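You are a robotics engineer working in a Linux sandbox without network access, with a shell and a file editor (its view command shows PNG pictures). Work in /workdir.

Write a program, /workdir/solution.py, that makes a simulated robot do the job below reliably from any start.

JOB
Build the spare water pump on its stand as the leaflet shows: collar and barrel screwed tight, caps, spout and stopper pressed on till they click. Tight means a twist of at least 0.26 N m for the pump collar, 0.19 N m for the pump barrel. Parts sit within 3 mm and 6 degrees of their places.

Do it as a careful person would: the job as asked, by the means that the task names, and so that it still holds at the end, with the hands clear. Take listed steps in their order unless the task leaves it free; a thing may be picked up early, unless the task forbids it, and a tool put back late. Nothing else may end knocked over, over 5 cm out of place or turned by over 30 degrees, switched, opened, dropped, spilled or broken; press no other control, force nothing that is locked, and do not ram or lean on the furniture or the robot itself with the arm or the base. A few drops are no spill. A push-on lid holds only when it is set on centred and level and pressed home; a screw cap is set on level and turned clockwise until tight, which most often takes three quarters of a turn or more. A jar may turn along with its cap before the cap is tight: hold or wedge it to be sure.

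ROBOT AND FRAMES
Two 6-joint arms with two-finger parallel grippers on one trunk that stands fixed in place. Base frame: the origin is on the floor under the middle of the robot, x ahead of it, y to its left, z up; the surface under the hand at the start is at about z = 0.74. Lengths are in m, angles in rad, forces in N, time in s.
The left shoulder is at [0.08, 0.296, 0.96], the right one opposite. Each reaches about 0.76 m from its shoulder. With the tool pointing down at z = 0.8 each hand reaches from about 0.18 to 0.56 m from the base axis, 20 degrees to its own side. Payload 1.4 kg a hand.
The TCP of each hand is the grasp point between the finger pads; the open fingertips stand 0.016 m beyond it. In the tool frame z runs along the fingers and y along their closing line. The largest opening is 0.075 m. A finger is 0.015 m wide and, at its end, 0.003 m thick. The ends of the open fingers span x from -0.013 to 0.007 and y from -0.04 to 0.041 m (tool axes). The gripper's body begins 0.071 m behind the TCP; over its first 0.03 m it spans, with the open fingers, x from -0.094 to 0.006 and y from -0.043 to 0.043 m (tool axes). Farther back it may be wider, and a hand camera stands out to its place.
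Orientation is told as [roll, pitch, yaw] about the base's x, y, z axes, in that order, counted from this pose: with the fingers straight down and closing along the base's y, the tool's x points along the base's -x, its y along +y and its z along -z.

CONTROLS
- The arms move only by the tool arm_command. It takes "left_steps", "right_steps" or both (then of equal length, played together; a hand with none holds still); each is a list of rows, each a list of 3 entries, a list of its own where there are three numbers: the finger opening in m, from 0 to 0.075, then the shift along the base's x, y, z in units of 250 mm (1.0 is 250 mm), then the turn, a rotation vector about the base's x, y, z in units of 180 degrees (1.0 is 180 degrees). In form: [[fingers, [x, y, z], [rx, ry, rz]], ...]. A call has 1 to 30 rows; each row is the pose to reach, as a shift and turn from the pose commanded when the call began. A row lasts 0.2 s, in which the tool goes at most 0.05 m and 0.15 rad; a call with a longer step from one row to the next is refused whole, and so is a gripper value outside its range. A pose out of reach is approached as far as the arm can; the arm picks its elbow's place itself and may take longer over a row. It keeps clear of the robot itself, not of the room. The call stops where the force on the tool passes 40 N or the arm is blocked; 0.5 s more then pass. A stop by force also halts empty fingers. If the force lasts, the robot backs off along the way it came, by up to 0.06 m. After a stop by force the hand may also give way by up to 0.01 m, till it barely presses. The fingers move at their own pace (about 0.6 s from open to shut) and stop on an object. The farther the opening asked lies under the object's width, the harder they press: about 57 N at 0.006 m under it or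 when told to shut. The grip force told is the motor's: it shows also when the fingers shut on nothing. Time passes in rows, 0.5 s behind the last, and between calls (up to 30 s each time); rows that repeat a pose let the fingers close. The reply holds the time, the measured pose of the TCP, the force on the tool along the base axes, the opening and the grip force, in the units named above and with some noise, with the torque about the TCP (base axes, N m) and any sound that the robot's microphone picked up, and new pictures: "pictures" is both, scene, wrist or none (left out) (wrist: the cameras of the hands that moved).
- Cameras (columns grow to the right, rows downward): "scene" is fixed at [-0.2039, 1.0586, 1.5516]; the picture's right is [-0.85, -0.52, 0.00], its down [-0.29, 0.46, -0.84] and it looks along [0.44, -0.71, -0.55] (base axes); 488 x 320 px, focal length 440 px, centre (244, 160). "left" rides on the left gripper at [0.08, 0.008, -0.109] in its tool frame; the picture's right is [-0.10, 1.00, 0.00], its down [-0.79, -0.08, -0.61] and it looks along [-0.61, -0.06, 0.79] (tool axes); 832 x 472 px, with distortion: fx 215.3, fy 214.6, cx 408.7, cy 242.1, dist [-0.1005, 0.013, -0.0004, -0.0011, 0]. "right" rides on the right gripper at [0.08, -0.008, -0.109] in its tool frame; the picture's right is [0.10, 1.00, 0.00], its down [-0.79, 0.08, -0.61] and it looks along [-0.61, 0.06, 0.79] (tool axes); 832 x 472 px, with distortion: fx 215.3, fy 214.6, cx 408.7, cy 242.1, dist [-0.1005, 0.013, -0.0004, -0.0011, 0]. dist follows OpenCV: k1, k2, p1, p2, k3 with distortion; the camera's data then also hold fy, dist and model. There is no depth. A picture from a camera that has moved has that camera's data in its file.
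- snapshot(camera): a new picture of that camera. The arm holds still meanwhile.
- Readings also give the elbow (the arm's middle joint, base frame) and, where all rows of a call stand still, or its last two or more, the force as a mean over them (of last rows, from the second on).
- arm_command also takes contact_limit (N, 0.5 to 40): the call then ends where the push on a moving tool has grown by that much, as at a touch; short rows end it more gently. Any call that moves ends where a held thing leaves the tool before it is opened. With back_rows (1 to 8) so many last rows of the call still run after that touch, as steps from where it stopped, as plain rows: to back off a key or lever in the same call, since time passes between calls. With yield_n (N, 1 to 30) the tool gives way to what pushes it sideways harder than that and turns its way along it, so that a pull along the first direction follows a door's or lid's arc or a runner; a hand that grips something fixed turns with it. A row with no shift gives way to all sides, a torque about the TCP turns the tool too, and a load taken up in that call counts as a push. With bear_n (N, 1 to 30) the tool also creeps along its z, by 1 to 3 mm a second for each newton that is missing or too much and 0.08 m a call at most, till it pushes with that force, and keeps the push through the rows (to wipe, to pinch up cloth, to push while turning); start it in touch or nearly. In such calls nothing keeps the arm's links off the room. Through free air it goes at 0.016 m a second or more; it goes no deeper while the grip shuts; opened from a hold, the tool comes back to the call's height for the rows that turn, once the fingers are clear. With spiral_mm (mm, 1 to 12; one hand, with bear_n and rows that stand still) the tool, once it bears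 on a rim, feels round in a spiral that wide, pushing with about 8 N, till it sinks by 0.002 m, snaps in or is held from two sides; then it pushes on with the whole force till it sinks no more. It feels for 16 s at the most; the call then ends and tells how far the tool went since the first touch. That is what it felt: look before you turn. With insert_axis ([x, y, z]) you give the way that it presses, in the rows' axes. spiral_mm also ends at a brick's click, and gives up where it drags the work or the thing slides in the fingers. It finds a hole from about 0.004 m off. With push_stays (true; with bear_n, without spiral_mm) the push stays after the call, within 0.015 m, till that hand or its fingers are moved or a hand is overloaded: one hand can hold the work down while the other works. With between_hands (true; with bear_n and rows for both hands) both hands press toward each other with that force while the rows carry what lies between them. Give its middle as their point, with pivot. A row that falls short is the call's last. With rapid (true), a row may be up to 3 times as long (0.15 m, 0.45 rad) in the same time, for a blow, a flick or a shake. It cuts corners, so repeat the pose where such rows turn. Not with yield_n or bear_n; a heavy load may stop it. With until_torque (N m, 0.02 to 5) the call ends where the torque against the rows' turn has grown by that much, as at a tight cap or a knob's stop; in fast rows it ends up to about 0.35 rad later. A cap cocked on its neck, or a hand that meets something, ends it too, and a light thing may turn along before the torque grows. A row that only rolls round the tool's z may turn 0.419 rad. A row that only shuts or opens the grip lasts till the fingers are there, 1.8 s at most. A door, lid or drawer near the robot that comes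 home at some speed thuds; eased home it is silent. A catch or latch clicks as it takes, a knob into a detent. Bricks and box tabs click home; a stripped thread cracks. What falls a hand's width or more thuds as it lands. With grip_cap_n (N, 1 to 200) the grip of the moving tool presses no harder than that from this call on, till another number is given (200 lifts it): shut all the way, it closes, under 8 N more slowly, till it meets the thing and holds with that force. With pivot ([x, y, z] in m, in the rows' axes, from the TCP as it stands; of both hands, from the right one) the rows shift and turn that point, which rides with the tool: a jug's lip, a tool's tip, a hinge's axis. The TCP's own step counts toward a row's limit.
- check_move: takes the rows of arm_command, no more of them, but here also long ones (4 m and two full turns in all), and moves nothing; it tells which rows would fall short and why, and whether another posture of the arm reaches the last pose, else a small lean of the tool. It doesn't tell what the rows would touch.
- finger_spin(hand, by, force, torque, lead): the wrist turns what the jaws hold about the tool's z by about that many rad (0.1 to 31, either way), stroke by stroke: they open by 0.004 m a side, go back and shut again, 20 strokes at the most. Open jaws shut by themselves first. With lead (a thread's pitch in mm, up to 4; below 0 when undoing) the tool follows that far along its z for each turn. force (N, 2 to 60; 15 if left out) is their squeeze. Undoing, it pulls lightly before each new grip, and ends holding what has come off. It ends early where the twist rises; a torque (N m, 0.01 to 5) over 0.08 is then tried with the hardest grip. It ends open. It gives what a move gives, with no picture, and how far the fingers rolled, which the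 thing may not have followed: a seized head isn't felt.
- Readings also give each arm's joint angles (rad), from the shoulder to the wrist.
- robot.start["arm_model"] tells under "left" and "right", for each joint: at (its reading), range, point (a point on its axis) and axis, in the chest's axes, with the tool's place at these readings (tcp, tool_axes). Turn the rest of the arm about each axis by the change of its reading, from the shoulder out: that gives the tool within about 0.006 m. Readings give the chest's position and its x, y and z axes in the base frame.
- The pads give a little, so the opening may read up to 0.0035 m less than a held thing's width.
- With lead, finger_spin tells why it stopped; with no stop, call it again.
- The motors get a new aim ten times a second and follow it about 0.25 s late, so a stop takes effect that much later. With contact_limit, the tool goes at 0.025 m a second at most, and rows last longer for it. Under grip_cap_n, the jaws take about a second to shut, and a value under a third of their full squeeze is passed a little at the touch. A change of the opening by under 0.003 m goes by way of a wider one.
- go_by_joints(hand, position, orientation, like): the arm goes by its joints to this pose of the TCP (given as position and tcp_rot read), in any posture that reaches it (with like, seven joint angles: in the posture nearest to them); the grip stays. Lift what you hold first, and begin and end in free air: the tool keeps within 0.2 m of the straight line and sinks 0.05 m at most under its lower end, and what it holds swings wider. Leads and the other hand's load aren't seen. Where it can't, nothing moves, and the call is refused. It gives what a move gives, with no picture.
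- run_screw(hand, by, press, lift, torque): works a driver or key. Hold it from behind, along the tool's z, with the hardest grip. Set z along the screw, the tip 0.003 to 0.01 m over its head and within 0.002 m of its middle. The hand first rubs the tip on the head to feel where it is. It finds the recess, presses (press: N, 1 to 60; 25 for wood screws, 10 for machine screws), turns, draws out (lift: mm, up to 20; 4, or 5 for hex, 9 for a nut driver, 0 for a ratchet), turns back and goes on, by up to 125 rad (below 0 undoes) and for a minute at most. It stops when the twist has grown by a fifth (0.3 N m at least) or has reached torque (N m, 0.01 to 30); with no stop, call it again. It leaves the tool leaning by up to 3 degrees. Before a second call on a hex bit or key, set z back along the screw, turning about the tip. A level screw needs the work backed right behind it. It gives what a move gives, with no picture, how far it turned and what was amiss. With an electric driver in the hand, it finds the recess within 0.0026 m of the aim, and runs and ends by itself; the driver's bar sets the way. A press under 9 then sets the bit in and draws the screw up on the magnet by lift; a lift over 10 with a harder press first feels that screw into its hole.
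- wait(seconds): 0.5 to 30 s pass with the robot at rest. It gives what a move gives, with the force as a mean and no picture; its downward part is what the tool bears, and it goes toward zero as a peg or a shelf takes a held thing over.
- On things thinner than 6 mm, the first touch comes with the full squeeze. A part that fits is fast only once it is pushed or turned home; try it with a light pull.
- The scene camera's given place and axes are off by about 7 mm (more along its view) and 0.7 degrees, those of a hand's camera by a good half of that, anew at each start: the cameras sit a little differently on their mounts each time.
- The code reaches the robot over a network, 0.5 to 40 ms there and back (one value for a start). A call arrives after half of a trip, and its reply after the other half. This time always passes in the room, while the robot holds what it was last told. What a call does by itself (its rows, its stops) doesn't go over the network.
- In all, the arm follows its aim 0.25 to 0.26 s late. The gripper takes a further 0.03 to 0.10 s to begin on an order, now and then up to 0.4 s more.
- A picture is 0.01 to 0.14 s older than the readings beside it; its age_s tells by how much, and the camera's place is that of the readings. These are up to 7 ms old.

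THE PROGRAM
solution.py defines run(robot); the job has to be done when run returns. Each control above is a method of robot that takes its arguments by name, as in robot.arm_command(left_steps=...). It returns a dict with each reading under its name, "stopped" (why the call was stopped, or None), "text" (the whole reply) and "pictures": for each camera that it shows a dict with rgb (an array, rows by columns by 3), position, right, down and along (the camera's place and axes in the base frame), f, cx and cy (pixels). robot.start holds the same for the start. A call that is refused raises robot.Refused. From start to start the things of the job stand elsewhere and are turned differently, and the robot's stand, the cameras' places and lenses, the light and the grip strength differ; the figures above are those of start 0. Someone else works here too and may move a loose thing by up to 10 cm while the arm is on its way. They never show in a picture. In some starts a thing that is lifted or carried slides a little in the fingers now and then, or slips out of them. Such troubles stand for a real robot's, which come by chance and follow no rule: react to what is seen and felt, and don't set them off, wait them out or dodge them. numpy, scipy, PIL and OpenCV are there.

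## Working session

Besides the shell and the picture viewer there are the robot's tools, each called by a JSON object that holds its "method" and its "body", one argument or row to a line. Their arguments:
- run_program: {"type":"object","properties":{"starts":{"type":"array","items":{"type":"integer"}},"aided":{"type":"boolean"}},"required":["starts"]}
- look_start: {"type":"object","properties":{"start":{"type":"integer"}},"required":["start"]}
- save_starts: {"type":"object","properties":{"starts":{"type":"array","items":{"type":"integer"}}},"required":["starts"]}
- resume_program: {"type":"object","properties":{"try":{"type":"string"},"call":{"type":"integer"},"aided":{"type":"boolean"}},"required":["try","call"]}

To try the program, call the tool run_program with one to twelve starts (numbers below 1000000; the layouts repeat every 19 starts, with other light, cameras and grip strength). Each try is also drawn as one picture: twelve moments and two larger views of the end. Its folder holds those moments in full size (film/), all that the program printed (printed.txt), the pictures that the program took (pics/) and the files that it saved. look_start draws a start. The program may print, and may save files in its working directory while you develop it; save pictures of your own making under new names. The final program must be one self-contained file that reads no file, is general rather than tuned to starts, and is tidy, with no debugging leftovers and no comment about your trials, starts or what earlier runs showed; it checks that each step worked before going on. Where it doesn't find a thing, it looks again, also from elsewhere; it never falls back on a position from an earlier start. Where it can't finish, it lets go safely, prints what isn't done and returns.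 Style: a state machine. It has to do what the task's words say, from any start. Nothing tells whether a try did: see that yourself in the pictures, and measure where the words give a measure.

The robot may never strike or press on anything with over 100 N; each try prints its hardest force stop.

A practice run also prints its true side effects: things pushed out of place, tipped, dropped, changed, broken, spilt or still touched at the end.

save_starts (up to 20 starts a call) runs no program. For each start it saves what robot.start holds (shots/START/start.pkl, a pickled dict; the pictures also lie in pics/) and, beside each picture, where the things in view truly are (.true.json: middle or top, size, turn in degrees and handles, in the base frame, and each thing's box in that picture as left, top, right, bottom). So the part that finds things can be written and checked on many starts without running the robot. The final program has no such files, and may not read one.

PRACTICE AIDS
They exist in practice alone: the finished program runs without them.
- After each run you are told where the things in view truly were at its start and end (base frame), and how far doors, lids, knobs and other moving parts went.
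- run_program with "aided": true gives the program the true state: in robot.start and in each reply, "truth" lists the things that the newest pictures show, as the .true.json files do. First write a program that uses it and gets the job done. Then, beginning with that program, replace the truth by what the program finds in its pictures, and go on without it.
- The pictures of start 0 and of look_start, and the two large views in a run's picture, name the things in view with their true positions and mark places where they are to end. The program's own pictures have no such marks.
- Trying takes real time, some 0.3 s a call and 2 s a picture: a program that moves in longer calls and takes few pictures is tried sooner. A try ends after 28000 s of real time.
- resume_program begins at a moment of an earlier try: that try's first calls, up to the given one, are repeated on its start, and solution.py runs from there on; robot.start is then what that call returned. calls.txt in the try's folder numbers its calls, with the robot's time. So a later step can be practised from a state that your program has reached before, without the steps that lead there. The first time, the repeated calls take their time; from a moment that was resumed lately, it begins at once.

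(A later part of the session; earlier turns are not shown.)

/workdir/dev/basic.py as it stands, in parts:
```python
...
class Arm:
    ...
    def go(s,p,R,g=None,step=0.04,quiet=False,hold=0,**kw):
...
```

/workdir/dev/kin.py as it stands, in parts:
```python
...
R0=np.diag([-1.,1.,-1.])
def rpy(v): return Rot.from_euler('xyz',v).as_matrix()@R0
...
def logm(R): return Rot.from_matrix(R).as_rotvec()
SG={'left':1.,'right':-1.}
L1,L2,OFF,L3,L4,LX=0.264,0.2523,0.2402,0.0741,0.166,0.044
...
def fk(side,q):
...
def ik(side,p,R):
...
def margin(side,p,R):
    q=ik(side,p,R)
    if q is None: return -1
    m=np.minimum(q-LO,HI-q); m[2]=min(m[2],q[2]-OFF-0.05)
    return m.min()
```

View /workdir/v/a.png

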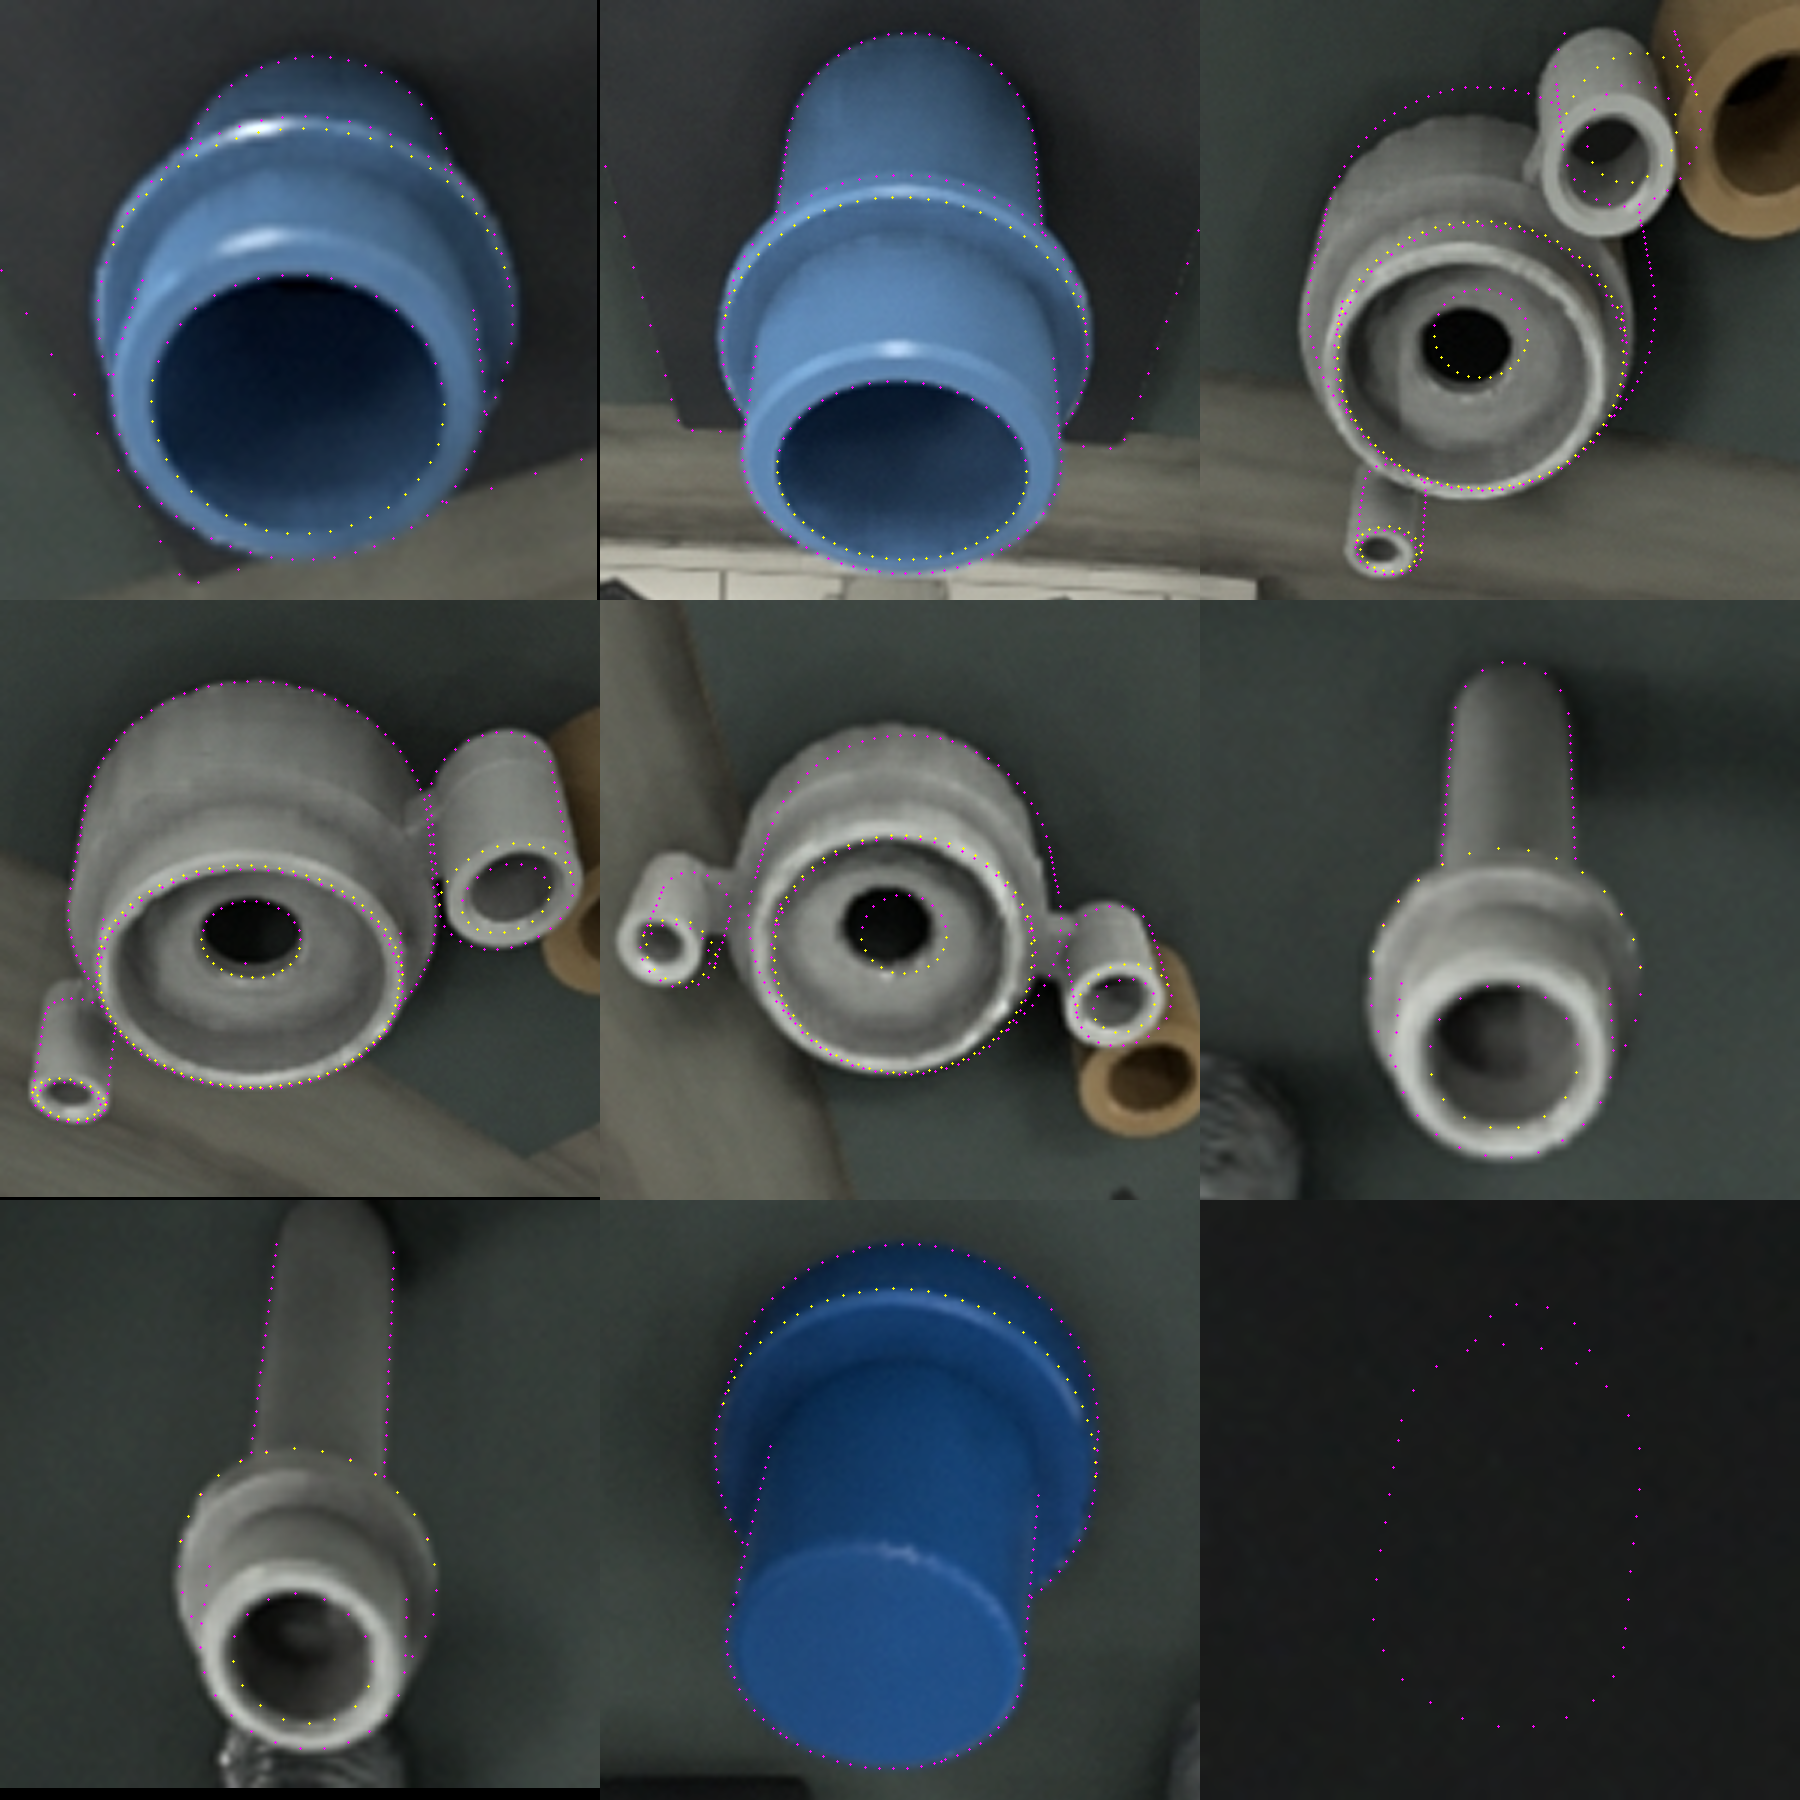

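```bash
cd /workdir/dev; cat > cal3.py <<'E'
from fitter import *
import pickle
from scipy.optimize import least_squares
np.set_printoptions(precision=2,suppress=True,linewidth=200)
D=pickle.load(open('cal2.pkl','rb'))
def chain(side,q):
    s=SG[side]; a=-s*q[0]
    e=np.array([np.cos(a),np.sin(a),0]);n=np.array([-np.sin(a),np.cos(a),0]);z=np.array([0,0,1.])
    d=lambda t:np.sin(t)*e+np.cos(t)*z
    P1=np.array([0.06,0.3*s,0.96]);P2=P1+0.02*e;P3=P2+L1*d(q[1]);P4=P3+L2*d(q[1]+q[2]-OFF)
    phi=q[1]+q[2]+q[3];u=d(phi);W=P4+L3*u
    p,R=fk(side,q)
    return [P1,P2,P3,P4,W,W],[z,n,n,n,d(phi+np.pi/2),R[:,2]],p,R
def basis(v,mode):
    pts,ax,p,R=chain(v['side'],v['q']);c=v['T0'][:3,3];C=v['T0'][:3,:3]
    J=[np.r_[np.cross(a,c-o),a] for o,a in zip(pts,ax)]
    cols=list(J)
    for e in C.T: cols.append(np.r_[e,0,0,0])
    for e in C.T: cols.append(np.r_[0,0,0,e])
    if mode>=1:
        com=pts[4]+0.07*R[:,2]
        masses=[(1,(pts[1]+pts[2])/2,1.5),(2,(pts[2]+pts[3])/2,1.0),(3,pts[4],0.5),(5,com+0.01*R[:,0],0.9)]
        for j in (1,2,3,4):
            tau=sum(np.cross(x-pts[j],[0,0,-9.8*m])@ax[j] for k,x,m in masses if k>=j)
            cols.append(J[j]*tau*0.3)
    if mode>=2:
        for e in np.eye(3): cols.append(np.r_[e,0,0,0])
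        for e in np.eye(3)[:2]: cols.append(np.r_[np.cross(e,c-pts[0]),e])
    if mode>=3:
        for j in range(6): cols.append(J[j]*(v['q'][j]-[0.4,0.4,1.9,0.7,1.57,0][j]))
    return np.array(cols).T
for side in SG:
  for mode in (0,1,2,3):
    V=[(i,v) for i,v in enumerate(D['V']) if v['side']==side and i not in(5,6,7,8,63,64,82,60)]
    A=np.array([basis(v,mode) for i,v in V]);y=np.array([np.r_[v['T'][:3,3]-v['T0'][:3,3],logm(v['T'][:3,:3]@v['T0'][:3,:3].T)] for i,v in V])
    w=1/np.array([0.0005]*3+[0.002]*3);n=A.shape[2];pr=np.r_[[0.05]*6,[0.004]*3,[0.007]*3,[0.05]*(n-12)]
    x=np.linalg.lstsq(np.vstack([(A*w[:,None]).reshape(-1,n),np.diag(1/pr)]),np.r_[(y*w).ravel(),np.zeros(n)],rcond=None)[0]
    r=y-A@x
    print(side,mode,'rms mm',r[:,:3].std(0)*1000,'deg',np.degrees(r[:,3:].std(0)),'| off',np.degrees(x[:6]),'cam',x[6:9]*1000,np.degrees(x[9:12]),x[12:]*100)
    if mode==1:
        for (i,v),rr in list(zip(V,r))[:25]: print('   ',i,rr[:3]*1000,np.degrees(rr[3:]),v['q'])
E
python3 cal3.py
```

```text
left 0 rms mm [2.   1.26 1.  ] deg [0.45 0.22 0.19] | off [ 1.62 -0.54  1.04 -1.08  2.73 -1.77] cam [-0.28  3.59 -0.65] [ 0.17 -0.3  -0.36] []
left 1 rms mm [1.67 1.22 0.95] deg [0.46 0.15 0.19] | off [ 1.62 -1.36 -0.54 -0.42  2.73 -1.79] cam [-0.25  1.68  1.3 ] [ 0.1  -0.31 -0.34] [0.53 1.57 1.68 6.09]
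    0 [-1.86 -0.42  0.18] [ 0.3  -0.25  0.35] [0.37 0.68 1.3  1.14 1.56 0.01]
    1 [-1.93 -1.05 -0.29] [ 0.18 -0.48  0.35] [0.36 1.   0.75 1.38 1.56 0.01]
    2 [-0.96 -0.14  0.64] [-0.01 -0.45 -0.  ] [0.37 0.39 1.79 0.44 1.57 0.01]
    3 [-1.84 -1.53  0.03] [ 0.15 -0.27 -0.13] [0.34 0.49 1.59 0.93 1.84 1.14]
    4 [-2.47  0.32  0.27] [ 0.18 -0.27  0.29] [ 0.39  0.49  1.59  0.93  1.31 -1.15]
    9 [ 2.26  3.11 -0.09] [-0.71 -0.25  0.09] [-0.37  0.25  2.15  0.73  1.56 -0.  ]
    10 [2.97 1.47 0.34] [-0.65 -0.36  0.01] [-0.38  0.45  1.88  0.81  1.56 -0.01]
    11 [ 2.8   1.81 -0.46] [-0.77 -0.53 -0.26] [-0.38 -0.01  2.49  0.15  1.57 -0.  ]
    12 [2.48 2.64 1.27] [-0.93 -0.3  -0.13] [-0.43  0.07  2.35  0.58  1.83  1.12]
    13 [ 1.26  2.53 -1.48] [-0.84 -0.28  0.22] [-0.34  0.07  2.35  0.59  1.3  -1.13]
    14 [ 0.72  1.68 -0.09] [ 0.26  0.04 -0.03] [ 0.19 -0.14  2.4   0.88  1.56 -0.  ]
    15 [-0.02  1.02 -0.57] [ 0.13 -0.08  0.1 ] [ 0.19  0.09  2.17  0.88  1.56 -0.01]
    16 [0.27 1.48 1.08] [-0.06 -0.08 -0.18] [ 0.19 -0.43  2.49  0.68  1.57  0.  ]
    17 [0.43 2.08 1.71] [-0.19  0.04 -0.05] [ 0.05 -0.36  2.4   0.98  1.75  1.03]
    18 [-1.61  1.63  0.19] [ 0.17 -0.16  0.27] [ 0.33 -0.36  2.4   0.98  1.4  -1.05]
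    19 [ 1.63  2.27 -0.19] [-0.43 -0.14 -0.1 ] [-0.16  0.06  2.25  0.91  1.56 -0.01]
    20 [ 1.77  1.5  -0.04] [-0.42 -0.12 -0.05] [-0.16  0.27  2.    0.95  1.56 -0.01]
    21 [1.81 2.41 0.96] [-0.52 -0.24 -0.2 ] [-0.16 -0.27  2.52  0.46  1.57 -0.  ]
    22 [2.08 3.14 2.02] [-0.71 -0.04 -0.07] [-0.28 -0.2   2.45  0.78  1.75  1.06]
    23 [ 0.39  1.96 -0.48] [-0.26 -0.15  0.13] [-0.03 -0.2   2.44  0.79  1.39 -1.05]
    24 [-0.82  0.82 -0.98] [ 0.53 -0.06  0.27] [ 0.42  0.21  2.09  0.93  1.56 -0.01]
    25 [-1.34  0.21 -1.12] [ 0.47 -0.17  0.28] [ 0.42  0.4   1.8   1.02  1.56 -0.01]
    26 [-1.02  1.01 -0.48] [ 0.26 -0.11 -0.01] [ 0.42 -0.09  2.4   0.41  1.57 -0.  ]
    27 [-0.68  1.08 -0.42] [ 0.2   0.12 -0.13] [ 0.31 -0.04  2.31  0.76  1.75  1.07]
    28 [-1.94  1.38 -0.15] [ 0.55 -0.08  0.11] [ 0.52 -0.04  2.31  0.76  1.39 -1.09]
left 2 rms mm [0.37 0.46 0.27] deg [0.06 0.06 0.14] | off [ 1.01  0.64 -0.25  0.08  3.37 -2.54] cam [-0.35  3.05  0.45] [ 0.13 -0.13 -0.14] [ 0.27  0.08  1.58  4.52 -0.18  0.54 -0.41  0.48 -2.75]
left 3 rms mm [0.34 0.43 0.25] deg [0.06 0.05 0.11] | off [ 1.02  1.39 -0.77  0.14  3.38 -2.54] cam [-0.34  2.57  0.6 ] [ 0.13 -0.14 -0.14] [-0.29  0.62  0.71 -1.32 -0.19  0.54 -0.38  0.51 -2.72  0.07  1.27  0.03 -0.34  0.7   0.23]
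right 0 rms mm [1.6  2.68 2.53] deg [0.4  0.24 0.2 ] | off [ 2.14 -2.    3.33 -5.66  1.67  0.73] cam [ 2.84  2.01 -3.37] [ 0.47 -0.41 -0.4 ] []
right 1 rms mm [1.28 2.66 1.24] deg [0.36 0.32 0.19] | off [ 2.15 -4.64  5.14 -4.89  1.67  0.78] cam [ 2.8  -1.22 -0.79] [ 0.21 -0.4  -0.45] [ 1.49 -2.81  4.15 14.37]
    34 [-2.45 -4.88  0.48] [ 0.88  0.07 -0.41] [0.67 0.92 1.04 1.16 1.56 0.01]
    35 [ 0.   -4.68  0.31] [ 0.11 -0.33  0.01] [0.67 0.6  1.64 0.39 1.56 0.01]
    36 [-1.57 -4.08  1.13] [ 0.13 -0.16 -0.31] [ 0.69  0.7   1.41  0.9   1.31 -1.15]
    37 [-2.52 -3.84  1.16] [ 0.42 -0.38  0.09] [0.64 0.71 1.41 0.9  1.84 1.15]
    38 [-0.4  -1.21 -0.49] [ 0.41  0.12 -0.44] [0.88 0.89 1.12 1.12 1.58 0.01]
    39 [ 1.04 -0.95 -0.62] [-0.1  -0.39 -0.04] [0.88 0.6  1.67 0.37 1.57 0.01]
    40 [-0.1  -0.72 -0.05] [-0.08 -0.15 -0.27] [ 0.9   0.69  1.45  0.87  1.31 -1.15]
    41 [-0.79 -0.31  0.35] [ 0.31 -0.16  0.12] [0.85 0.69 1.45 0.87 1.83 1.15]
    42 [ 0.45  1.14 -1.28] [ 0.24  0.18 -0.49] [1.06 0.94 1.02 1.17 1.58 0.01]
    43 [ 1.19  1.77 -1.54] [-0.22 -0.36  0.07] [1.06 0.62 1.62 0.39 1.57 0.01]
    44 [ 0.37  1.68 -0.91] [-0.23 -0.17 -0.31] [ 1.09  0.72  1.4   0.89  1.31 -1.15]
    45 [-0.98  2.32 -1.22] [ 0.01 -0.17  0.13] [1.04 0.72 1.39 0.9  1.84 1.15]
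    46 [-1.68  1.5   0.03] [ 0.44  0.24 -0.2 ] [0.7  0.56 1.69 0.88 1.58 0.  ]
    47 [-2.06 -1.5  -0.04] [ 0.58  0.05 -0.19] [0.7  0.78 1.32 1.03 1.58 0.01]
    48 [-0.23 -0.34  0.31] [-0.13 -0.03  0.03] [0.7  0.31 2.1  0.22 1.57 0.  ]
    49 [-1.47  0.53  0.27] [-0.05  0.12 -0.29] [ 0.73  0.39  1.93  0.69  1.3  -1.15]
    50 [-1.81  0.83  1.12] [0.18 0.   0.01] [0.67 0.39 1.93 0.69 1.84 1.15]
    51 [-1.67  2.01  1.5 ] [ 0.45  0.5  -0.19] [0.57 0.35 1.92 0.87 1.58 0.01]
    52 [-2.6  -0.76  0.98] [ 0.58  0.24 -0.23] [0.57 0.56 1.61 0.97 1.58 0.01]
    53 [-2.05 -0.26  1.98] [-0.22  0.32  0.02] [0.57 0.09 2.29 0.26 1.57 0.  ]
    54 [-2.9   1.04  1.51] [-0.06  0.44 -0.12] [ 0.61  0.17  2.12  0.71  1.31 -1.14]
    55 [-2.56  0.57  2.35] [0.12 0.31 0.02] [0.54 0.18 2.12 0.71 1.84 1.14]
    56 [-0.54  5.22 -1.71] [-0.02  0.27 -0.37] [1.16 0.76 1.33 1.03 1.58 0.01]
    57 [-1.02  2.19 -1.72] [ 0.22  0.17 -0.24] [1.17 1.06 0.81 1.26 1.58 0.01]
    58 [-0.17  4.74 -1.92] [-0.38 -0.4   0.07] [1.16 0.5  1.83 0.3  1.56 0.  ]
right 2 rms mm [0.6  0.61 0.25] deg [0.07 0.07 0.14] | off [ 0.27  0.07  0.44 -4.6   0.98 -0.77] cam [ 3.18  0.36 -1.93] [ 0.26  0.05 -0.07] [ 0.31  0.12  1.84  8.27 -1.6   0.24  0.16  0.22 -1.96]
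right 3 rms mm [0.56 0.56 0.23] deg [0.07 0.06 0.1 ] | off [ 0.28  0.64  0.14 -4.64  0.98 -0.79] cam [ 3.18  0.37 -2.23] [ 0.3   0.06 -0.07] [-0.1   0.45  1.33 -4.4  -1.61  0.25  0.16  0.18 -1.92 -0.09  0.73 -0.12 -0.21 -1.36 -0.3 ]
```

```bash
cd /workdir; cat > solution.py <<'E'
import sys,pickle; sys.path.insert(0,'/workdir/dev')
from basic import *
def run(robot):
    L=Arm(robot,'left'); Rr=Arm(robot,'right')
    Rr.go([0.25,-0.4,0.98],R0)
    log=[]
    def goq(q,tag,**kw):
        p,R=fk('left',q); o=L.go(p,R,quiet=True,**kw); log.append(dict(tag=tag,qc=np.array(q),o={k:v for k,v in o.items() if k not in('pictures','truth')}))
    q0=ik('left',[0.40,0.15,0.93],rpy([0,-0.18,-0.4]))
    goq(q0,'init')
    for j in range(6):
        for d in list(np.arange(0.005,0.051,0.005))+list(np.arange(0.045,-0.051,-0.005))+[0.2,0,-0.2,0]:
            q=q0.copy(); q[j]+=d; goq(q,j)
    for k in range(4): log.append(dict(tag='wait',qc=q0,o=robot.wait(seconds=3)))
    rng=np.random.default_rng(0)
    for k in range(60):
        while True:
            p=rng.uniform([0.25,0.0,0.9],[0.5,0.45,1.0]);R=rpy([0,rng.uniform(-0.5,0),rng.uniform(-1.2,0.5)])
            if margin('left',p,R)>0.15 and np.linalg.norm(p-L.p)<0.2: break
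        goq(ik('left',p,R),'rand')
    pickle.dump(log,open('log.pkl','wb'))
    print(robot.check_move(left_steps=[[0.075,[-0.9,0,-0.5],[0,0,0]]]))
E
```

```text
(no output)
```

{"method": "run_program", "body": {
  "starts": [0]
}}

```text
start 0: the program ran to its end; ended at 266 s after 271 calls; force stops 0; side effects: none; picture: runs/009_start0/film.png
truly, at the start (base frame, m): pump stand middle [0.428, 0.158, 0.794], turned -179.0 degrees; neck seal middle [0.293, 0.393, 0.754], turned 64.0 degrees; dip tube middle [0.223, 0.268, 0.791], turned 111.0 degrees; valve pin middle [0.248, 0.33, 0.758], turned 155.0 degrees; coil spring middle [0.269, 0.205, 0.766], turned -142.0 degrees; pump bellows middle [0.275, 0.085, 0.769], turned -76.0 degrees; pump plunger middle [0.336, 0.032, 0.769], turned 179.0 degrees; pump collar middle [0.475, 0.396, 0.766], turned -108.0 degrees; valve cap middle [0.292, 0.143, 0.76], turned 155.0 degrees; pump barrel middle [0.403, -0.029, 0.774], turned -94.0 degrees; push cap middle [0.324, -0.077, 0.758], turned -34.0 degrees; pump spout middle [0.308, -0.141, 0.784], turned -90.0 degrees; vent stopper middle [0.217, 0.069, 0.761], turned 55.0 degrees; pump board middle [0.342, 0.099, 0.759], turned -90.0 degrees; pump leaflet middle [0.665, 0.138, 0.873], turned -90.0 degrees
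truly, at the end (base frame, m): pump stand middle [0.428, 0.158, 0.794], turned -179.0 degrees; neck seal middle [0.293, 0.393, 0.754], turned 64.0 degrees; dip tube middle [0.223, 0.268, 0.791], turned 111.0 degrees; valve pin middle [0.248, 0.33, 0.758], turned 155.0 degrees; coil spring middle [0.269, 0.205, 0.766], turned -142.0 degrees; pump bellows middle [0.275, 0.085, 0.769], turned -76.0 degrees; pump plunger middle [0.336, 0.032, 0.769], turned 179.0 degrees; pump collar middle [0.475, 0.396, 0.766], turned -108.0 degrees; valve cap middle [0.292, 0.143, 0.76], turned 155.0 degrees; pump barrel middle [0.403, -0.029, 0.774], turned -94.0 degrees; push cap middle [0.324, -0.077, 0.758], turned -34.0 degrees; pump spout middle [0.308, -0.141, 0.784], turned -90.0 degrees; vent stopper middle [0.217, 0.069, 0.761], turned 55.0 degrees; pump board middle [0.342, 0.099, 0.759], turned -90.0 degrees; pump leaflet middle [0.665, 0.138, 0.873], turned -90.0 degrees; white lead middle [0.444, -0.49, 0.743]
right cmd [ 0.25 -0.4   0.98] got [0.2472, -0.4026, 0.9798] [-0.012, 0.005, 0.0] [-1.1, 1.8, -1.0] 0.0749 None
{'stopped': None, 'text': "left hand would fall short: row 1 (row 1: the arm would meet the robot's body; short by 0.039 m and 0.0 rad; no clear posture reaches the last pose from here; it does with the tool turned by [-0.384, 0.349, -0.07] rad about the base axes)", 'left hand would fall short': "row 1 (row 1: the arm would meet the robot's body; short by 0.039 m and 0.0 rad; no clear posture reaches the last pose from here; it does with the tool turned by [-0.384, 0.349, -0.07] rad about the base axes)", 'pictures': {}}
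```

```bash
cd /workdir/dev; cat > id1.py <<'E'
from kin import *
import pickle
np.set_printoptions(precision=1,suppress=True,linewidth=250)
log=pickle.load(open('/workdir/runs/009_start0/log.pkl','rb'))
def jacob(side,q):
    p,R=fk(side,q);J=[]
    for e in np.eye(6):
        p2,R2=fk(side,q+1e-6*e);J.append(np.r_[p2-p,logm(R2@R.T)]/1e-6)
    return np.array(J).T
for l in log:
    o=l['o'];l['q']=ik('left',o['left_position'],rpy(o['left_tcp_rot']));l['qr']=np.delete(o['left_joint angles'],2)
    l['tau']=jacob('left',l['q']).T@np.r_[o['left_contact_force'],o['left_wrist_torque']]
q0=log[0]['qc']
for j in range(6):
    L=[l for l in log if l['tag']==j]
    print('joint',j);print(' cmd ',np.array([l['qc'][j]-q0[j] for l in L])*1000);print(' got ',np.array([l['q'][j]-q0[j] for l in L])*1000);print(' rd  ',np.array([l['qr'][j]-q0[j] for l in L])*1000);print(' tau*10',np.array([l['tau'][j] for l in L])*10)
for l in log:
    if l['tag']=='wait': print((l['q']-q0)*1000)
L=[l for l in log if l['tag']=='rand']
for a,b in list(zip(L,L[1:]))[:25]: print(np.sign(b['q']-a['q']),(b['qc']-b['q'])*1000,b['tau']*10,(b['q']-b['qr'])*1000)
E=np.array([l['qc']-l['q'] for l in log]);T=np.array([l['tau'] for l in log])
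for j in range(6):
    k=np.polyfit(E[:,j],T[:,j],1);print(j,k.tolist(),np.std(T[:,j]-np.polyval(k,E[:,j])))
E
python3 id1.py; ls -l --time-style=full-iso /workdir/runs/009_start0/ | cut -c30-
```

```text
joint 0
 cmd  [   5.   10.   15.   20.   25.   30.   35.   40.   45.   50.   45.   40.   35.   30.   25.   20.   15.   10.    5.    0.   -5.  -10.  -15.  -20.  -25.  -30.  -35.  -40.  -45.  -50.  200.    0. -200.    0.]
 got  [  -0.4    7.7   10.4   16.1   20.4   25.6   30.4   34.8   40.    45.1   43.6   40.    38.    32.8   27.5   22.2   20.1   15.2   10.8    4.2   -0.9   -5.2  -12.2  -15.5  -18.6  -23.6  -28.   -33.6  -40.5  -43.2  195.1   -1.3 -197.7   -2. ]
 rd   [  -0.9    7.1   11.1   16.1   20.1   27.1   30.1   35.1   41.1   46.1   44.1   41.1   37.1   32.1   28.1   21.1   20.1   14.1   11.1    4.1   -0.9   -4.9  -11.9  -14.9  -18.9  -23.9  -27.9  -34.9  -40.9  -42.9  196.1   -0.9 -198.9   -2.9]
 tau*10 [-2.6 -5.7 -2.6 -0.1 -2.7 -0.8 -3.8 -2.3 -0.9  1.   1.3 -0.9  1.3  2.4  2.4  0.7  0.1  0.6  1.9  3.7 -0.4 -0.4  3.3 -0.   3.5  0.1  0.1  0.3  2.9 -4.6 -0.7  1.7 -1.5 -0.5]
joint 1
 cmd  [   5.   10.   15.   20.   25.   30.   35.   40.   45.   50.   45.   40.   35.   30.   25.   20.   15.   10.    5.    0.   -5.  -10.  -15.  -20.  -25.  -30.  -35.  -40.  -45.  -50.  200.    0. -200.    0.]
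 got  [  -6.8   -8.3    4.     3.6   11.1   23.3   24.3   24.3   37.1   35.    36.9   35.2   35.5   35.4   34.7   30.8   31.1   27.6   24.7   17.5   14.7    8.9   -0.5   -5.5   -5.7  -14.9  -20.2  -23.7  -33.1  -30.8  183.6    5.9 -186.   -11.2]
 rd   [  -7.1   -7.1    5.9    3.9   10.9   22.9   24.9   24.9   34.9   34.9   34.9   34.9   34.9   34.9   34.9   29.9   29.9   26.9   24.9   17.9   13.9    6.9   -0.1   -5.1   -5.1  -15.1  -20.1  -24.1  -33.1  -33.1  181.9    5.9 -186.1  -10.1]
 tau*10 [ 0.3 -3.3 -6.3 -5.5  0.8 -7.  -1.2 -1.1 -0.5  0.5 -1.9 -4.4  1.4  2.6  0.3 -3.2  2.2  0.4  3.4  2.8 -1.6  1.3 -4.6  1.   0.9  3.6 -2.2  2.  -2.7  3.8 -2.9  0.  -2.2  5.4]
joint 2
 cmd  [   5.   10.   15.   20.   25.   30.   35.   40.   45.   50.   45.   40.   35.   30.   25.   20.   15.   10.    5.    0.   -5.  -10.  -15.  -20.  -25.  -30.  -35.  -40.  -45.  -50.  200.    0. -200.    0.]
 got  [  -0.2    0.5    7.5   15.1   22.5   31.1   34.7   37.9   50.4   51.1   50.4   49.6   43.2   43.8   37.6   34.6   25.    24.8   16.1   10.7    9.9    2.5   -0.4   -5.8  -18.1  -20.   -24.9  -29.   -34.3  -43.6  198.4   15.  -176.2    2.1]
 rd   [  -0.7   -0.7    4.3   13.3   22.3   31.3   34.3   38.3   50.3   50.3   50.3   48.3   43.3   43.3   36.3   34.3   27.3   22.3   13.3   10.3    8.3    1.3   -2.7   -5.7  -17.7  -21.7  -24.7  -30.7  -33.7  -45.7  196.3   13.3 -178.7   -0.7]
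 tau*10 [ -2.4  -0.6  -3.4  -1.6  -7.5  -4.7  -7.5   4.7   6.9  -3.4  -2.9   5.5  11.5   9.2  11.7  -0.1   6.8  17.2  11.3  14.3   6.6   8.4   4.1   7.5  -5.6  -6.3  -4.2  14.8  10.2  -0.9 -12.1  -5.9  12.6  -5. ]
joint 3
 cmd  [   5.   10.   15.   20.   25.   30.   35.   40.   45.   50.   45.   40.   35.   30.   25.   20.   15.   10.    5.    0.   -5.  -10.  -15.  -20.  -25.  -30.  -35.  -40.  -45.  -50.  200.    0. -200.    0.]
 got  [   3.6    2.2    2.2   10.2   16.6   16.5   21.2   21.8   35.1   34.6   34.6   36.8   36.9   34.3   29.6   30.9   21.    21.    12.2    9.3    8.8    2.1   -1.3   -6.9  -10.9  -21.2  -27.6  -31.8  -30.7  -38.9  189.    -0.  -193.5  -15.4]
 rd   [   4.2    4.2    4.2   11.2   18.2   18.2   19.2   21.2   37.2   37.2   37.2   37.2   37.2   35.2   30.2   30.2   21.2   21.2   12.2    9.2    9.2    2.2   -1.8   -6.8  -11.8  -18.8  -25.8  -30.8  -30.8  -37.8  189.2    0.2 -192.8  -13.8]
 tau*10 [ 0.5 -3.3 -2.5  1.5 -4.6 -1.3  0.8 -7.7  1.9 -0.5  2.3  4.6  1.4  5.1  9.4  7.6 -2.5  4.7  1.3 -0.5  1.7 -0.6  4.5  3.4  3.9  2.  -1.2 -1.4  2.6 -4.3  5.4 -6.2 -5.4 -2.6]
joint 4
 cmd  [   5.   10.   15.   20.   25.   30.   35.   40.   45.   50.   45.   40.   35.   30.   25.   20.   15.   10.    5.    0.   -5.  -10.  -15.  -20.  -25.  -30.  -35.  -40.  -45.  -50.  200.    0. -200.    0.]
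 got  [  -3.4   -0.5   -0.2   -0.3   11.9   12.5   17.7   22.6   27.7   34.5   34.8   32.7   31.7   31.4   31.4   25.8   25.7   16.5   17.8    8.7   -1.4   -2.5   -9.1   -9.3  -17.1  -19.4  -26.2  -35.4  -35.2  -43.3  183.8    7.  -192.2  -18.7]
 rd   [  -4.5   -0.5   -0.5    0.5   11.5   11.5   16.5   21.5   28.5   33.5   33.5   32.5   32.5   32.5   30.5   25.5   25.5   16.5   16.5    7.5   -2.5   -0.5   -9.5   -9.5  -18.5  -18.5  -27.5  -35.5  -35.5  -42.5  184.5    6.5 -191.5  -18.5]
 tau*10 [-0.4  0.6 -0.5 -1.7 -0.7 -1.2 -0.1 -2.4 -0.2 -0.6 -0.7 -0.3 -0.7 -0.1  1.5 -0.1 -0.1  1.1  0.5  0.5  1.9 -1.   0.3  1.   0.9  0.4  1.1 -0.2 -0.2  0.5 -2.8 -0.7  2.2 -1.4]
joint 5
 cmd  [   5.   10.   15.   20.   25.   30.   35.   40.   45.   50.   45.   40.   35.   30.   25.   20.   15.   10.    5.    0.   -5.  -10.  -15.  -20.  -25.  -30.  -35.  -40.  -45.  -50.  200.    0. -200.    0.]
 got  [   0.2   -0.1   12.5   12.5   17.1   17.8   17.8   27.    36.3   35.7   35.3   35.3   32.3   33.5   30.9   27.1   25.6   17.5   14.9    2.2    1.4   -6.5   -6.3  -15.6  -16.3  -26.3  -26.   -35.6  -40.8  -39.2  192.9    2.6 -195.7   -6.2]
 rd   [   1.3    1.3   11.3   11.3   18.3   18.3   18.3   27.3   36.3   36.3   36.3   36.3   32.3   34.3   30.3   27.3   25.3   18.3   15.3    2.3    1.3   -5.7   -5.7  -16.7  -14.7  -26.7  -26.7  -37.7  -40.7  -40.7  193.3    4.3 -194.7   -5.7]
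 tau*10 [-0.1  0.1 -0.1  0.  -0.7 -0.1 -0.2  0.2 -0.3 -0.4 -0.6 -0.2  0.6  0.8 -0.3  0.3  0.6  0.2 -0.3  0.3  0.8  0.6  0.9  0.6 -0.1 -0.   0.6  0.6  0.2  0.4 -0.3  0.3  0.8 -0.2]
[-1.6 -6.   4.4 -1.5 -5.5 -8.4]
[-1.5 -6.3  5.2 -2.  -5.5 -8.3]
[-1.2 -4.8  3.6  0.2 -4.1 -6.1]
[-1.2 -4.8  3.9 -0.2 -4.1 -6.1]
[-1.  1. -1.  1. -1. -1.] [ -2.3  24.5 -37.5  28.8  -8.5 -10.7] [ 0.9  8.6 20.3 15.5  0.2 -0.7] [ 0.3 -1.5  3.9 -2.9  0.6 -0.9]
[ 1. -1.  1. -1. -1. -1.] [  6.5 -10.8   0.6  -4.3  -5.6  -7.3] [ -0.1  -6.7 -13.3  -7.9   0.2   0.5] [-0.5  0.9  0.   0.9 -0.3  1.3]
[ 1. -1.  1.  1. -1. -1.] [ 2.7 -8.3  5.8  9.7 -7.7 -8.1] [ -2.2  -3.9 -15.6 -11.5   2.   -0.4] [ 0.1  0.9 -0.1 -0.2  1.   0.3]
[ 1.  1.  1. -1. -1.  1.] [ 3.6 17.4 -4.  -4.7 -6.8  3.8] [-4.3 -5.6 -8.  -2.8  2.3 -1.5] [ 0.2 -0.   0.9 -0.4 -0.4  1.2]
[ 1.  1. -1.  1.  1.  1.] [  3.7  19.6 -22.7  20.5  11.9   6.1] [-2.6 11.9 21.  14.3  0.2 -2. ] [-0.3 -0.1 -1.3 -0.9  1.6  0.6]
[-1. -1.  1. -1. -1. -1.] [ -3.  -10.4  -4.5   9.2  -6.9  -7.2] [ -0.5  -6.5 -21.4 -17.3   0.4  -0.7] [ 0.2 -1.2  1.1 -1.6 -0.7 -0.7]
[-1. -1.  1.  1. -1. -1.] [-0.6 -6.2  2.6  9.4 -7.2 -1.6] [  1.8  -4.2 -11.3  -6.1  -1.2  -0.1] [ 0.4  1.5  0.7 -0.8  0.3 -0.3]
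[ 1.  1. -1. -1.  1.  1.] [  6.4  22.2 -24.3   2.3  14.4  10.9] [-0.8  3.7 11.5  8.4 -0.2 -0.7] [ 0.6  0.6  0.9 -0.4  0.  -0.8]
[-1.  1. -1.  1. -1. -1.] [ -2.1  16.7 -21.8  14.3  -5.6  -7.8] [ 6.3  6.3 19.  15.5 -1.9  2.3] [-0.5 -1.7  4.3 -1.8 -0.2 -1.2]
[-1.  1.  1.  1.  1.  1.] [  1.   15.  -17.1  12.9  15.8   9.6] [ -0.6  -4.7 -12.1  -9.1   0.7  -0.8] [-0.5 -0.8  0.8 -0.3  0.6  1.4]
[-1. -1.  1. -1.  1.  1.] [-2.1 -6.7 -0.4 -8.6  7.   4.9] [ 4.2  1.7 -4.8 -5.7 -2.2 -0.2] [ 1.3 -0.3  0.1 -1.   2.2  2.1]
[-1.  1. -1.  1.  1.  1.] [ -0.1  20.9 -30.4  23.5  14.7   7. ] [ 1.  11.9 22.1 17.7 -0.3 -0.9] [-0.5 -0.7  1.  -0.2  0.1 -1. ]
[ 1. -1.  1. -1. -1. -1.] [  6.9 -15.5   8.8 -12.   -7.4  -5.4] [  2.2  -3.5 -15.9 -11.4   0.1  -1.7] [ 0.1  1.1  1.  -0.9 -0.3 -0.5]
[-1. -1.  1. -1. -1.  1.] [ -1.7 -11.3  11.1 -16.7 -10.4   6.9] [  0.4  -3.  -11.5  -7.4   0.1  -1.8] [ 0.5  0.9  0.4 -1.3  0.   2.1]
[ 1.  1. -1.  1.  1.  1.] [ -2.8  15.1 -13.4  14.4  10.8   2.5] [-1.8  2.3 10.6  8.1  0.6  0.1] [ 0.6 -0.7  2.2 -0.2  0.8  1.4]
[-1. -1.  1.  1.  1. -1.] [-0.7 10.7  4.5  6.4 15.6 -6.2] [ 0.9  1.9  7.1  4.6 -1.4  1.2] [ 0.6  0.   1.5 -2.   0.8 -0.8]
[ 1. -1.  1. -1. -1.  1.] [  7.5 -11.1   9.7 -17.3  -6.1   7.4] [ -4.5  -2.2 -13.6 -10.3   2.9  -1.9] [ 0.2  0.2  0.3  0.2  0.7 -0. ]
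[ 1. -1.  1. -1.  1.  1.] [ 7.5 11.1 -1.4 -9.5 18.1 10.9] [-1.9 -0.7 -0.5  1.1  1.3 -1.1] [-0.4 -0.1  1.2 -0.2 -0.8 -0.5]
[-1.  1. -1.  1.  1.  1.] [ -1.4  13.7 -13.7  14.2  14.6   9.3] [ 5.3  3.5 15.1 10.4 -2.6 -0.6] [-1.2 -0.4  0.2 -1.3  1.   0.7]
[ 1.  1. -1.  1.  1. -1.] [  2.3  14.1 -17.2  14.2   9.  -10.3] [-5.   7.6 16.1  8.7  2.1 -0.7] [ 0.3 -0.5  2.  -0.8  1.5 -0.3]
[-1.  1. -1. -1.  1.  1.] [ -2.1  22.4 -23.6  -7.2  13.    8.1] [ 2.4 13.2 24.4 18.9 -1.  -1.8] [ 0.9 -2.2  4.  -3.6  0.1  0.3]
[ 1. -1.  1. -1.  1.  1.] [ -1.  -10.3  10.2 -10.9  13.    2.7] [ -0.3  -3.8 -15.7 -10.9  -0.1   0.5] [-0.6  0.1 -0.9  0.1 -1.  -0.9]
[-1. -1.  1. -1. -1. -1.] [ 2.4 -0.9  5.8  8.1 -2.8 -0.3] [  2.8  -4.3 -10.9  -6.9  -1.1   0.4] [ 1.  -0.1  2.1 -2.6 -0.3 -1. ]
[-1.  1. -1.  1.  1.  1.] [  0.7  15.5 -15.7   8.9  -4.7  12.6] [ 0.2 -0.3 -1.3 -0.4 -0.   0.1] [-1.5 -0.3  0.2 -0.9 -1.4 -0.8]
[ 1.  1. -1.  1. -1. -1.] [  5.6  16.4 -16.2   9.8  -3.8  -6.4] [-2.5  5.7 12.2  7.9  0.4  1.2] [ 0.9 -1.   1.8 -2.4  0.2 -0.6]
0 [-13.428866939944365, 0.031575864510816606] 0.21538943087585777
1 [15.013681541500707, -0.03733159771609372] 0.3686982744899214
2 [-80.3219253169058, -0.35793924413278616] 0.6959153317755566
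3 [3.5236367029085067, 0.11445665010014246] 0.6447732418586699
4 [-2.2901372476846853, -0.0055423135375891625] 0.10144906405905786
5 [-4.788719941926105, 0.011187598622600771] 0.0611792378423849

227 1970-01-01 00:00:00.000000000 +0000 calls.txt
096 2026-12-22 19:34:44.872251238 +0000 film
468 1970-01-01 00:00:00.000000000 +0000 film.png
150 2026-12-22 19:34:28.247465214 +0000 log.pkl
096 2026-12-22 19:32:00.651575891 +0000 pics
639 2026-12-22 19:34:28.706833736 +0000 printed.txt
099 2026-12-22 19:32:00.312064121 +0000 solution.py
```

```bash
cd /workdir; cat > solution.py <<'E'
import sys,pickle; sys.path.insert(0,'/workdir/dev')
from basic import *
def run(robot):
    L=Arm(robot,'left'); Rr=Arm(robot,'right')
    Rr.go([0.25,-0.4,0.98],R0)
    log=[]
    def path(qs,tag,**kw):
        rows=[]
        for q in qs:
            p,R=fk('left',q); rows.append([0.075,list((p-L.p)/0.25),list(logm(R@L.R.T)/np.pi)])
        o=robot.arm_command(left_steps=rows,**kw); L.p,L.R=p,R
        log.append(dict(tag=tag,qc=np.array(q),o={k:v for k,v in o.items() if k not in('pictures','truth')}))
    q0=ik('left',[0.40,0.15,0.93],rpy([0,-0.18,-0.4]))
    L.go(*fk('left',q0))
    sg=np.array([1,1,-1,1,1,1.])
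    for d in list(np.arange(0,0.06,0.0015))+list(np.arange(0.06,-0.02,-0.0015))+list(np.arange(-0.02,0.05,0.0015)): path([q0+sg*d],'ramp')
    rng=np.random.default_rng(0)
    for k in range(20):
        q=q0+rng.uniform(-0.02,0.02,6)
        path([q],'plain')
        A=np.array([0.006,0.02,0.02,0.018,0.016,0.012])*np.array([1,1,-1,1,1,1])
        path([q+A*(-1)**(i//2)*(1-(i//2)/6) for i in range(12)]+[q],'wiggle')
    pickle.dump(log,open('log.pkl','wb'))
E
```

```text
(no output)
```

{"method": "run_program", "body": {
  "starts": [0,1]
}}

```text
start 0: the program ran to its end; ended at 182 s after 183 calls; force stops 0; side effects: none; picture: runs/010_start0/film.png
truly, at the start (base frame, m): pump stand middle [0.428, 0.158, 0.794], turned -179.0 degrees; neck seal middle [0.293, 0.393, 0.754], turned 64.0 degrees; dip tube middle [0.223, 0.268, 0.791], turned 111.0 degrees; valve pin middle [0.248, 0.33, 0.758], turned 155.0 degrees; coil spring middle [0.269, 0.205, 0.766], turned -142.0 degrees; pump bellows middle [0.275, 0.085, 0.769], turned -76.0 degrees; pump plunger middle [0.336, 0.032, 0.769], turned 179.0 degrees; pump collar middle [0.475, 0.396, 0.766], turned -108.0 degrees; valve cap middle [0.292, 0.143, 0.76], turned 155.0 degrees; pump barrel middle [0.403, -0.029, 0.774], turned -94.0 degrees; push cap middle [0.324, -0.077, 0.758], turned -34.0 degrees; pump spout middle [0.308, -0.141, 0.784], turned -90.0 degrees; vent stopper middle [0.217, 0.069, 0.761], turned 55.0 degrees; pump board middle [0.342, 0.099, 0.759], turned -90.0 degrees; pump leaflet middle [0.665, 0.138, 0.873], turned -90.0 degrees
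truly, at the end (base frame, m): pump stand middle [0.428, 0.158, 0.794], turned -179.0 degrees; neck seal middle [0.293, 0.393, 0.754], turned 64.0 degrees; dip tube middle [0.223, 0.268, 0.791], turned 111.0 degrees; valve pin middle [0.248, 0.33, 0.758], turned 155.0 degrees; coil spring middle [0.269, 0.205, 0.766], turned -142.0 degrees; pump bellows middle [0.275, 0.085, 0.769], turned -76.0 degrees; pump plunger middle [0.336, 0.032, 0.769], turned 179.0 degrees; pump collar middle [0.475, 0.396, 0.766], turned -108.0 degrees; valve cap middle [0.292, 0.143, 0.76], turned 155.0 degrees; pump barrel middle [0.403, -0.029, 0.774], turned -94.0 degrees; push cap middle [0.324, -0.077, 0.758], turned -34.0 degrees; pump spout middle [0.308, -0.141, 0.784], turned -90.0 degrees; vent stopper middle [0.217, 0.069, 0.761], turned 55.0 degrees; pump board middle [0.342, 0.099, 0.759], turned -90.0 degrees; pump leaflet middle [0.665, 0.138, 0.873], turned -90.0 degrees; white lead middle [0.444, -0.49, 0.743]
right cmd [ 0.25 -0.4   0.98] got [0.2473, -0.4022, 0.9801] [-0.009, 0.007, -0.003] [-2.4, 2.0, -1.9] 0.0749 None
left cmd [0.4  0.15 0.93] got [0.3929, 0.1518, 0.9318] [-0.016, -0.166, -0.386] [-3.4, 2.6, -1.5] 0.0752 None

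start 1: the program ran to its end; ended at 183 s after 183 calls; force stops 0; side effects: none; picture: runs/010_start1/film.png
truly, at the start (base frame, m): pump stand middle [0.273, 0.069, 0.794], turned 52.0 degrees; neck seal middle [0.314, 0.395, 0.754], turned -171.0 degrees; dip tube middle [0.489, 0.387, 0.791], turned -13.0 degrees; valve pin middle [0.297, 0.543, 0.758], turned 151.0 degrees; coil spring middle [0.468, 0.479, 0.766], turned 134.0 degrees; pump bellows middle [0.434, -0.022, 0.769], turned -66.0 degrees; pump plunger middle [0.276, -0.217, 0.769], turned -157.0 degrees; pump collar middle [0.37, 0.293, 0.766], turned 76.0 degrees; valve cap middle [0.205, 0.454, 0.76], turned -86.0 degrees; pump barrel middle [0.392, -0.226, 0.774], turned -141.0 degrees; push cap middle [0.27, 0.249, 0.758], turned 155.0 degrees; pump spout middle [0.304, -0.082, 0.784], turned -90.0 degrees; vent stopper middle [0.213, -0.118, 0.761], turned 66.0 degrees; pump board middle [0.338, 0.158, 0.759], turned -90.0 degrees; pump leaflet middle [0.665, 0.129, 0.873], turned -93.0 degrees; white lead middle [0.444, -0.44, 0.743]
truly, at the end (base frame, m): pump stand middle [0.273, 0.069, 0.794], turned 52.0 degrees; neck seal middle [0.314, 0.395, 0.754], turned -171.0 degrees; dip tube middle [0.489, 0.387, 0.791], turned -13.0 degrees; valve pin middle [0.297, 0.543, 0.758], turned 151.0 degrees; coil spring middle [0.468, 0.479, 0.766], turned 134.0 degrees; pump bellows middle [0.434, -0.022, 0.769], turned -66.0 degrees; pump plunger middle [0.276, -0.217, 0.769], turned -157.0 degrees; pump collar middle [0.37, 0.293, 0.766], turned 76.0 degrees; valve cap middle [0.205, 0.454, 0.76], turned -86.0 degrees; pump barrel middle [0.392, -0.226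, 0.774], turned -141.0 degrees; push cap middle [0.27, 0.249, 0.758], turned 155.0 degrees; pump spout middle [0.304, -0.082, 0.784], turned -90.0 degrees; vent stopper middle [0.213, -0.118, 0.761], turned 66.0 degrees; pump board middle [0.338, 0.158, 0.759], turned -90.0 degrees; pump leaflet middle [0.665, 0.129, 0.873], turned -93.0 degrees; white lead middle [0.444, -0.44, 0.743]
right cmd [ 0.25 -0.4   0.98] got [0.2499, -0.3997, 0.9803] [0.002, -0.004, -0.005] [0.8, 0.8, -0.5] 0.0749 None
left cmd [0.4  0.15 0.93] got [0.3962, 0.1488, 0.9323] [-0.003, -0.171, -0.4] [-4.8, 1.9, -2.6] 0.0748 None
```

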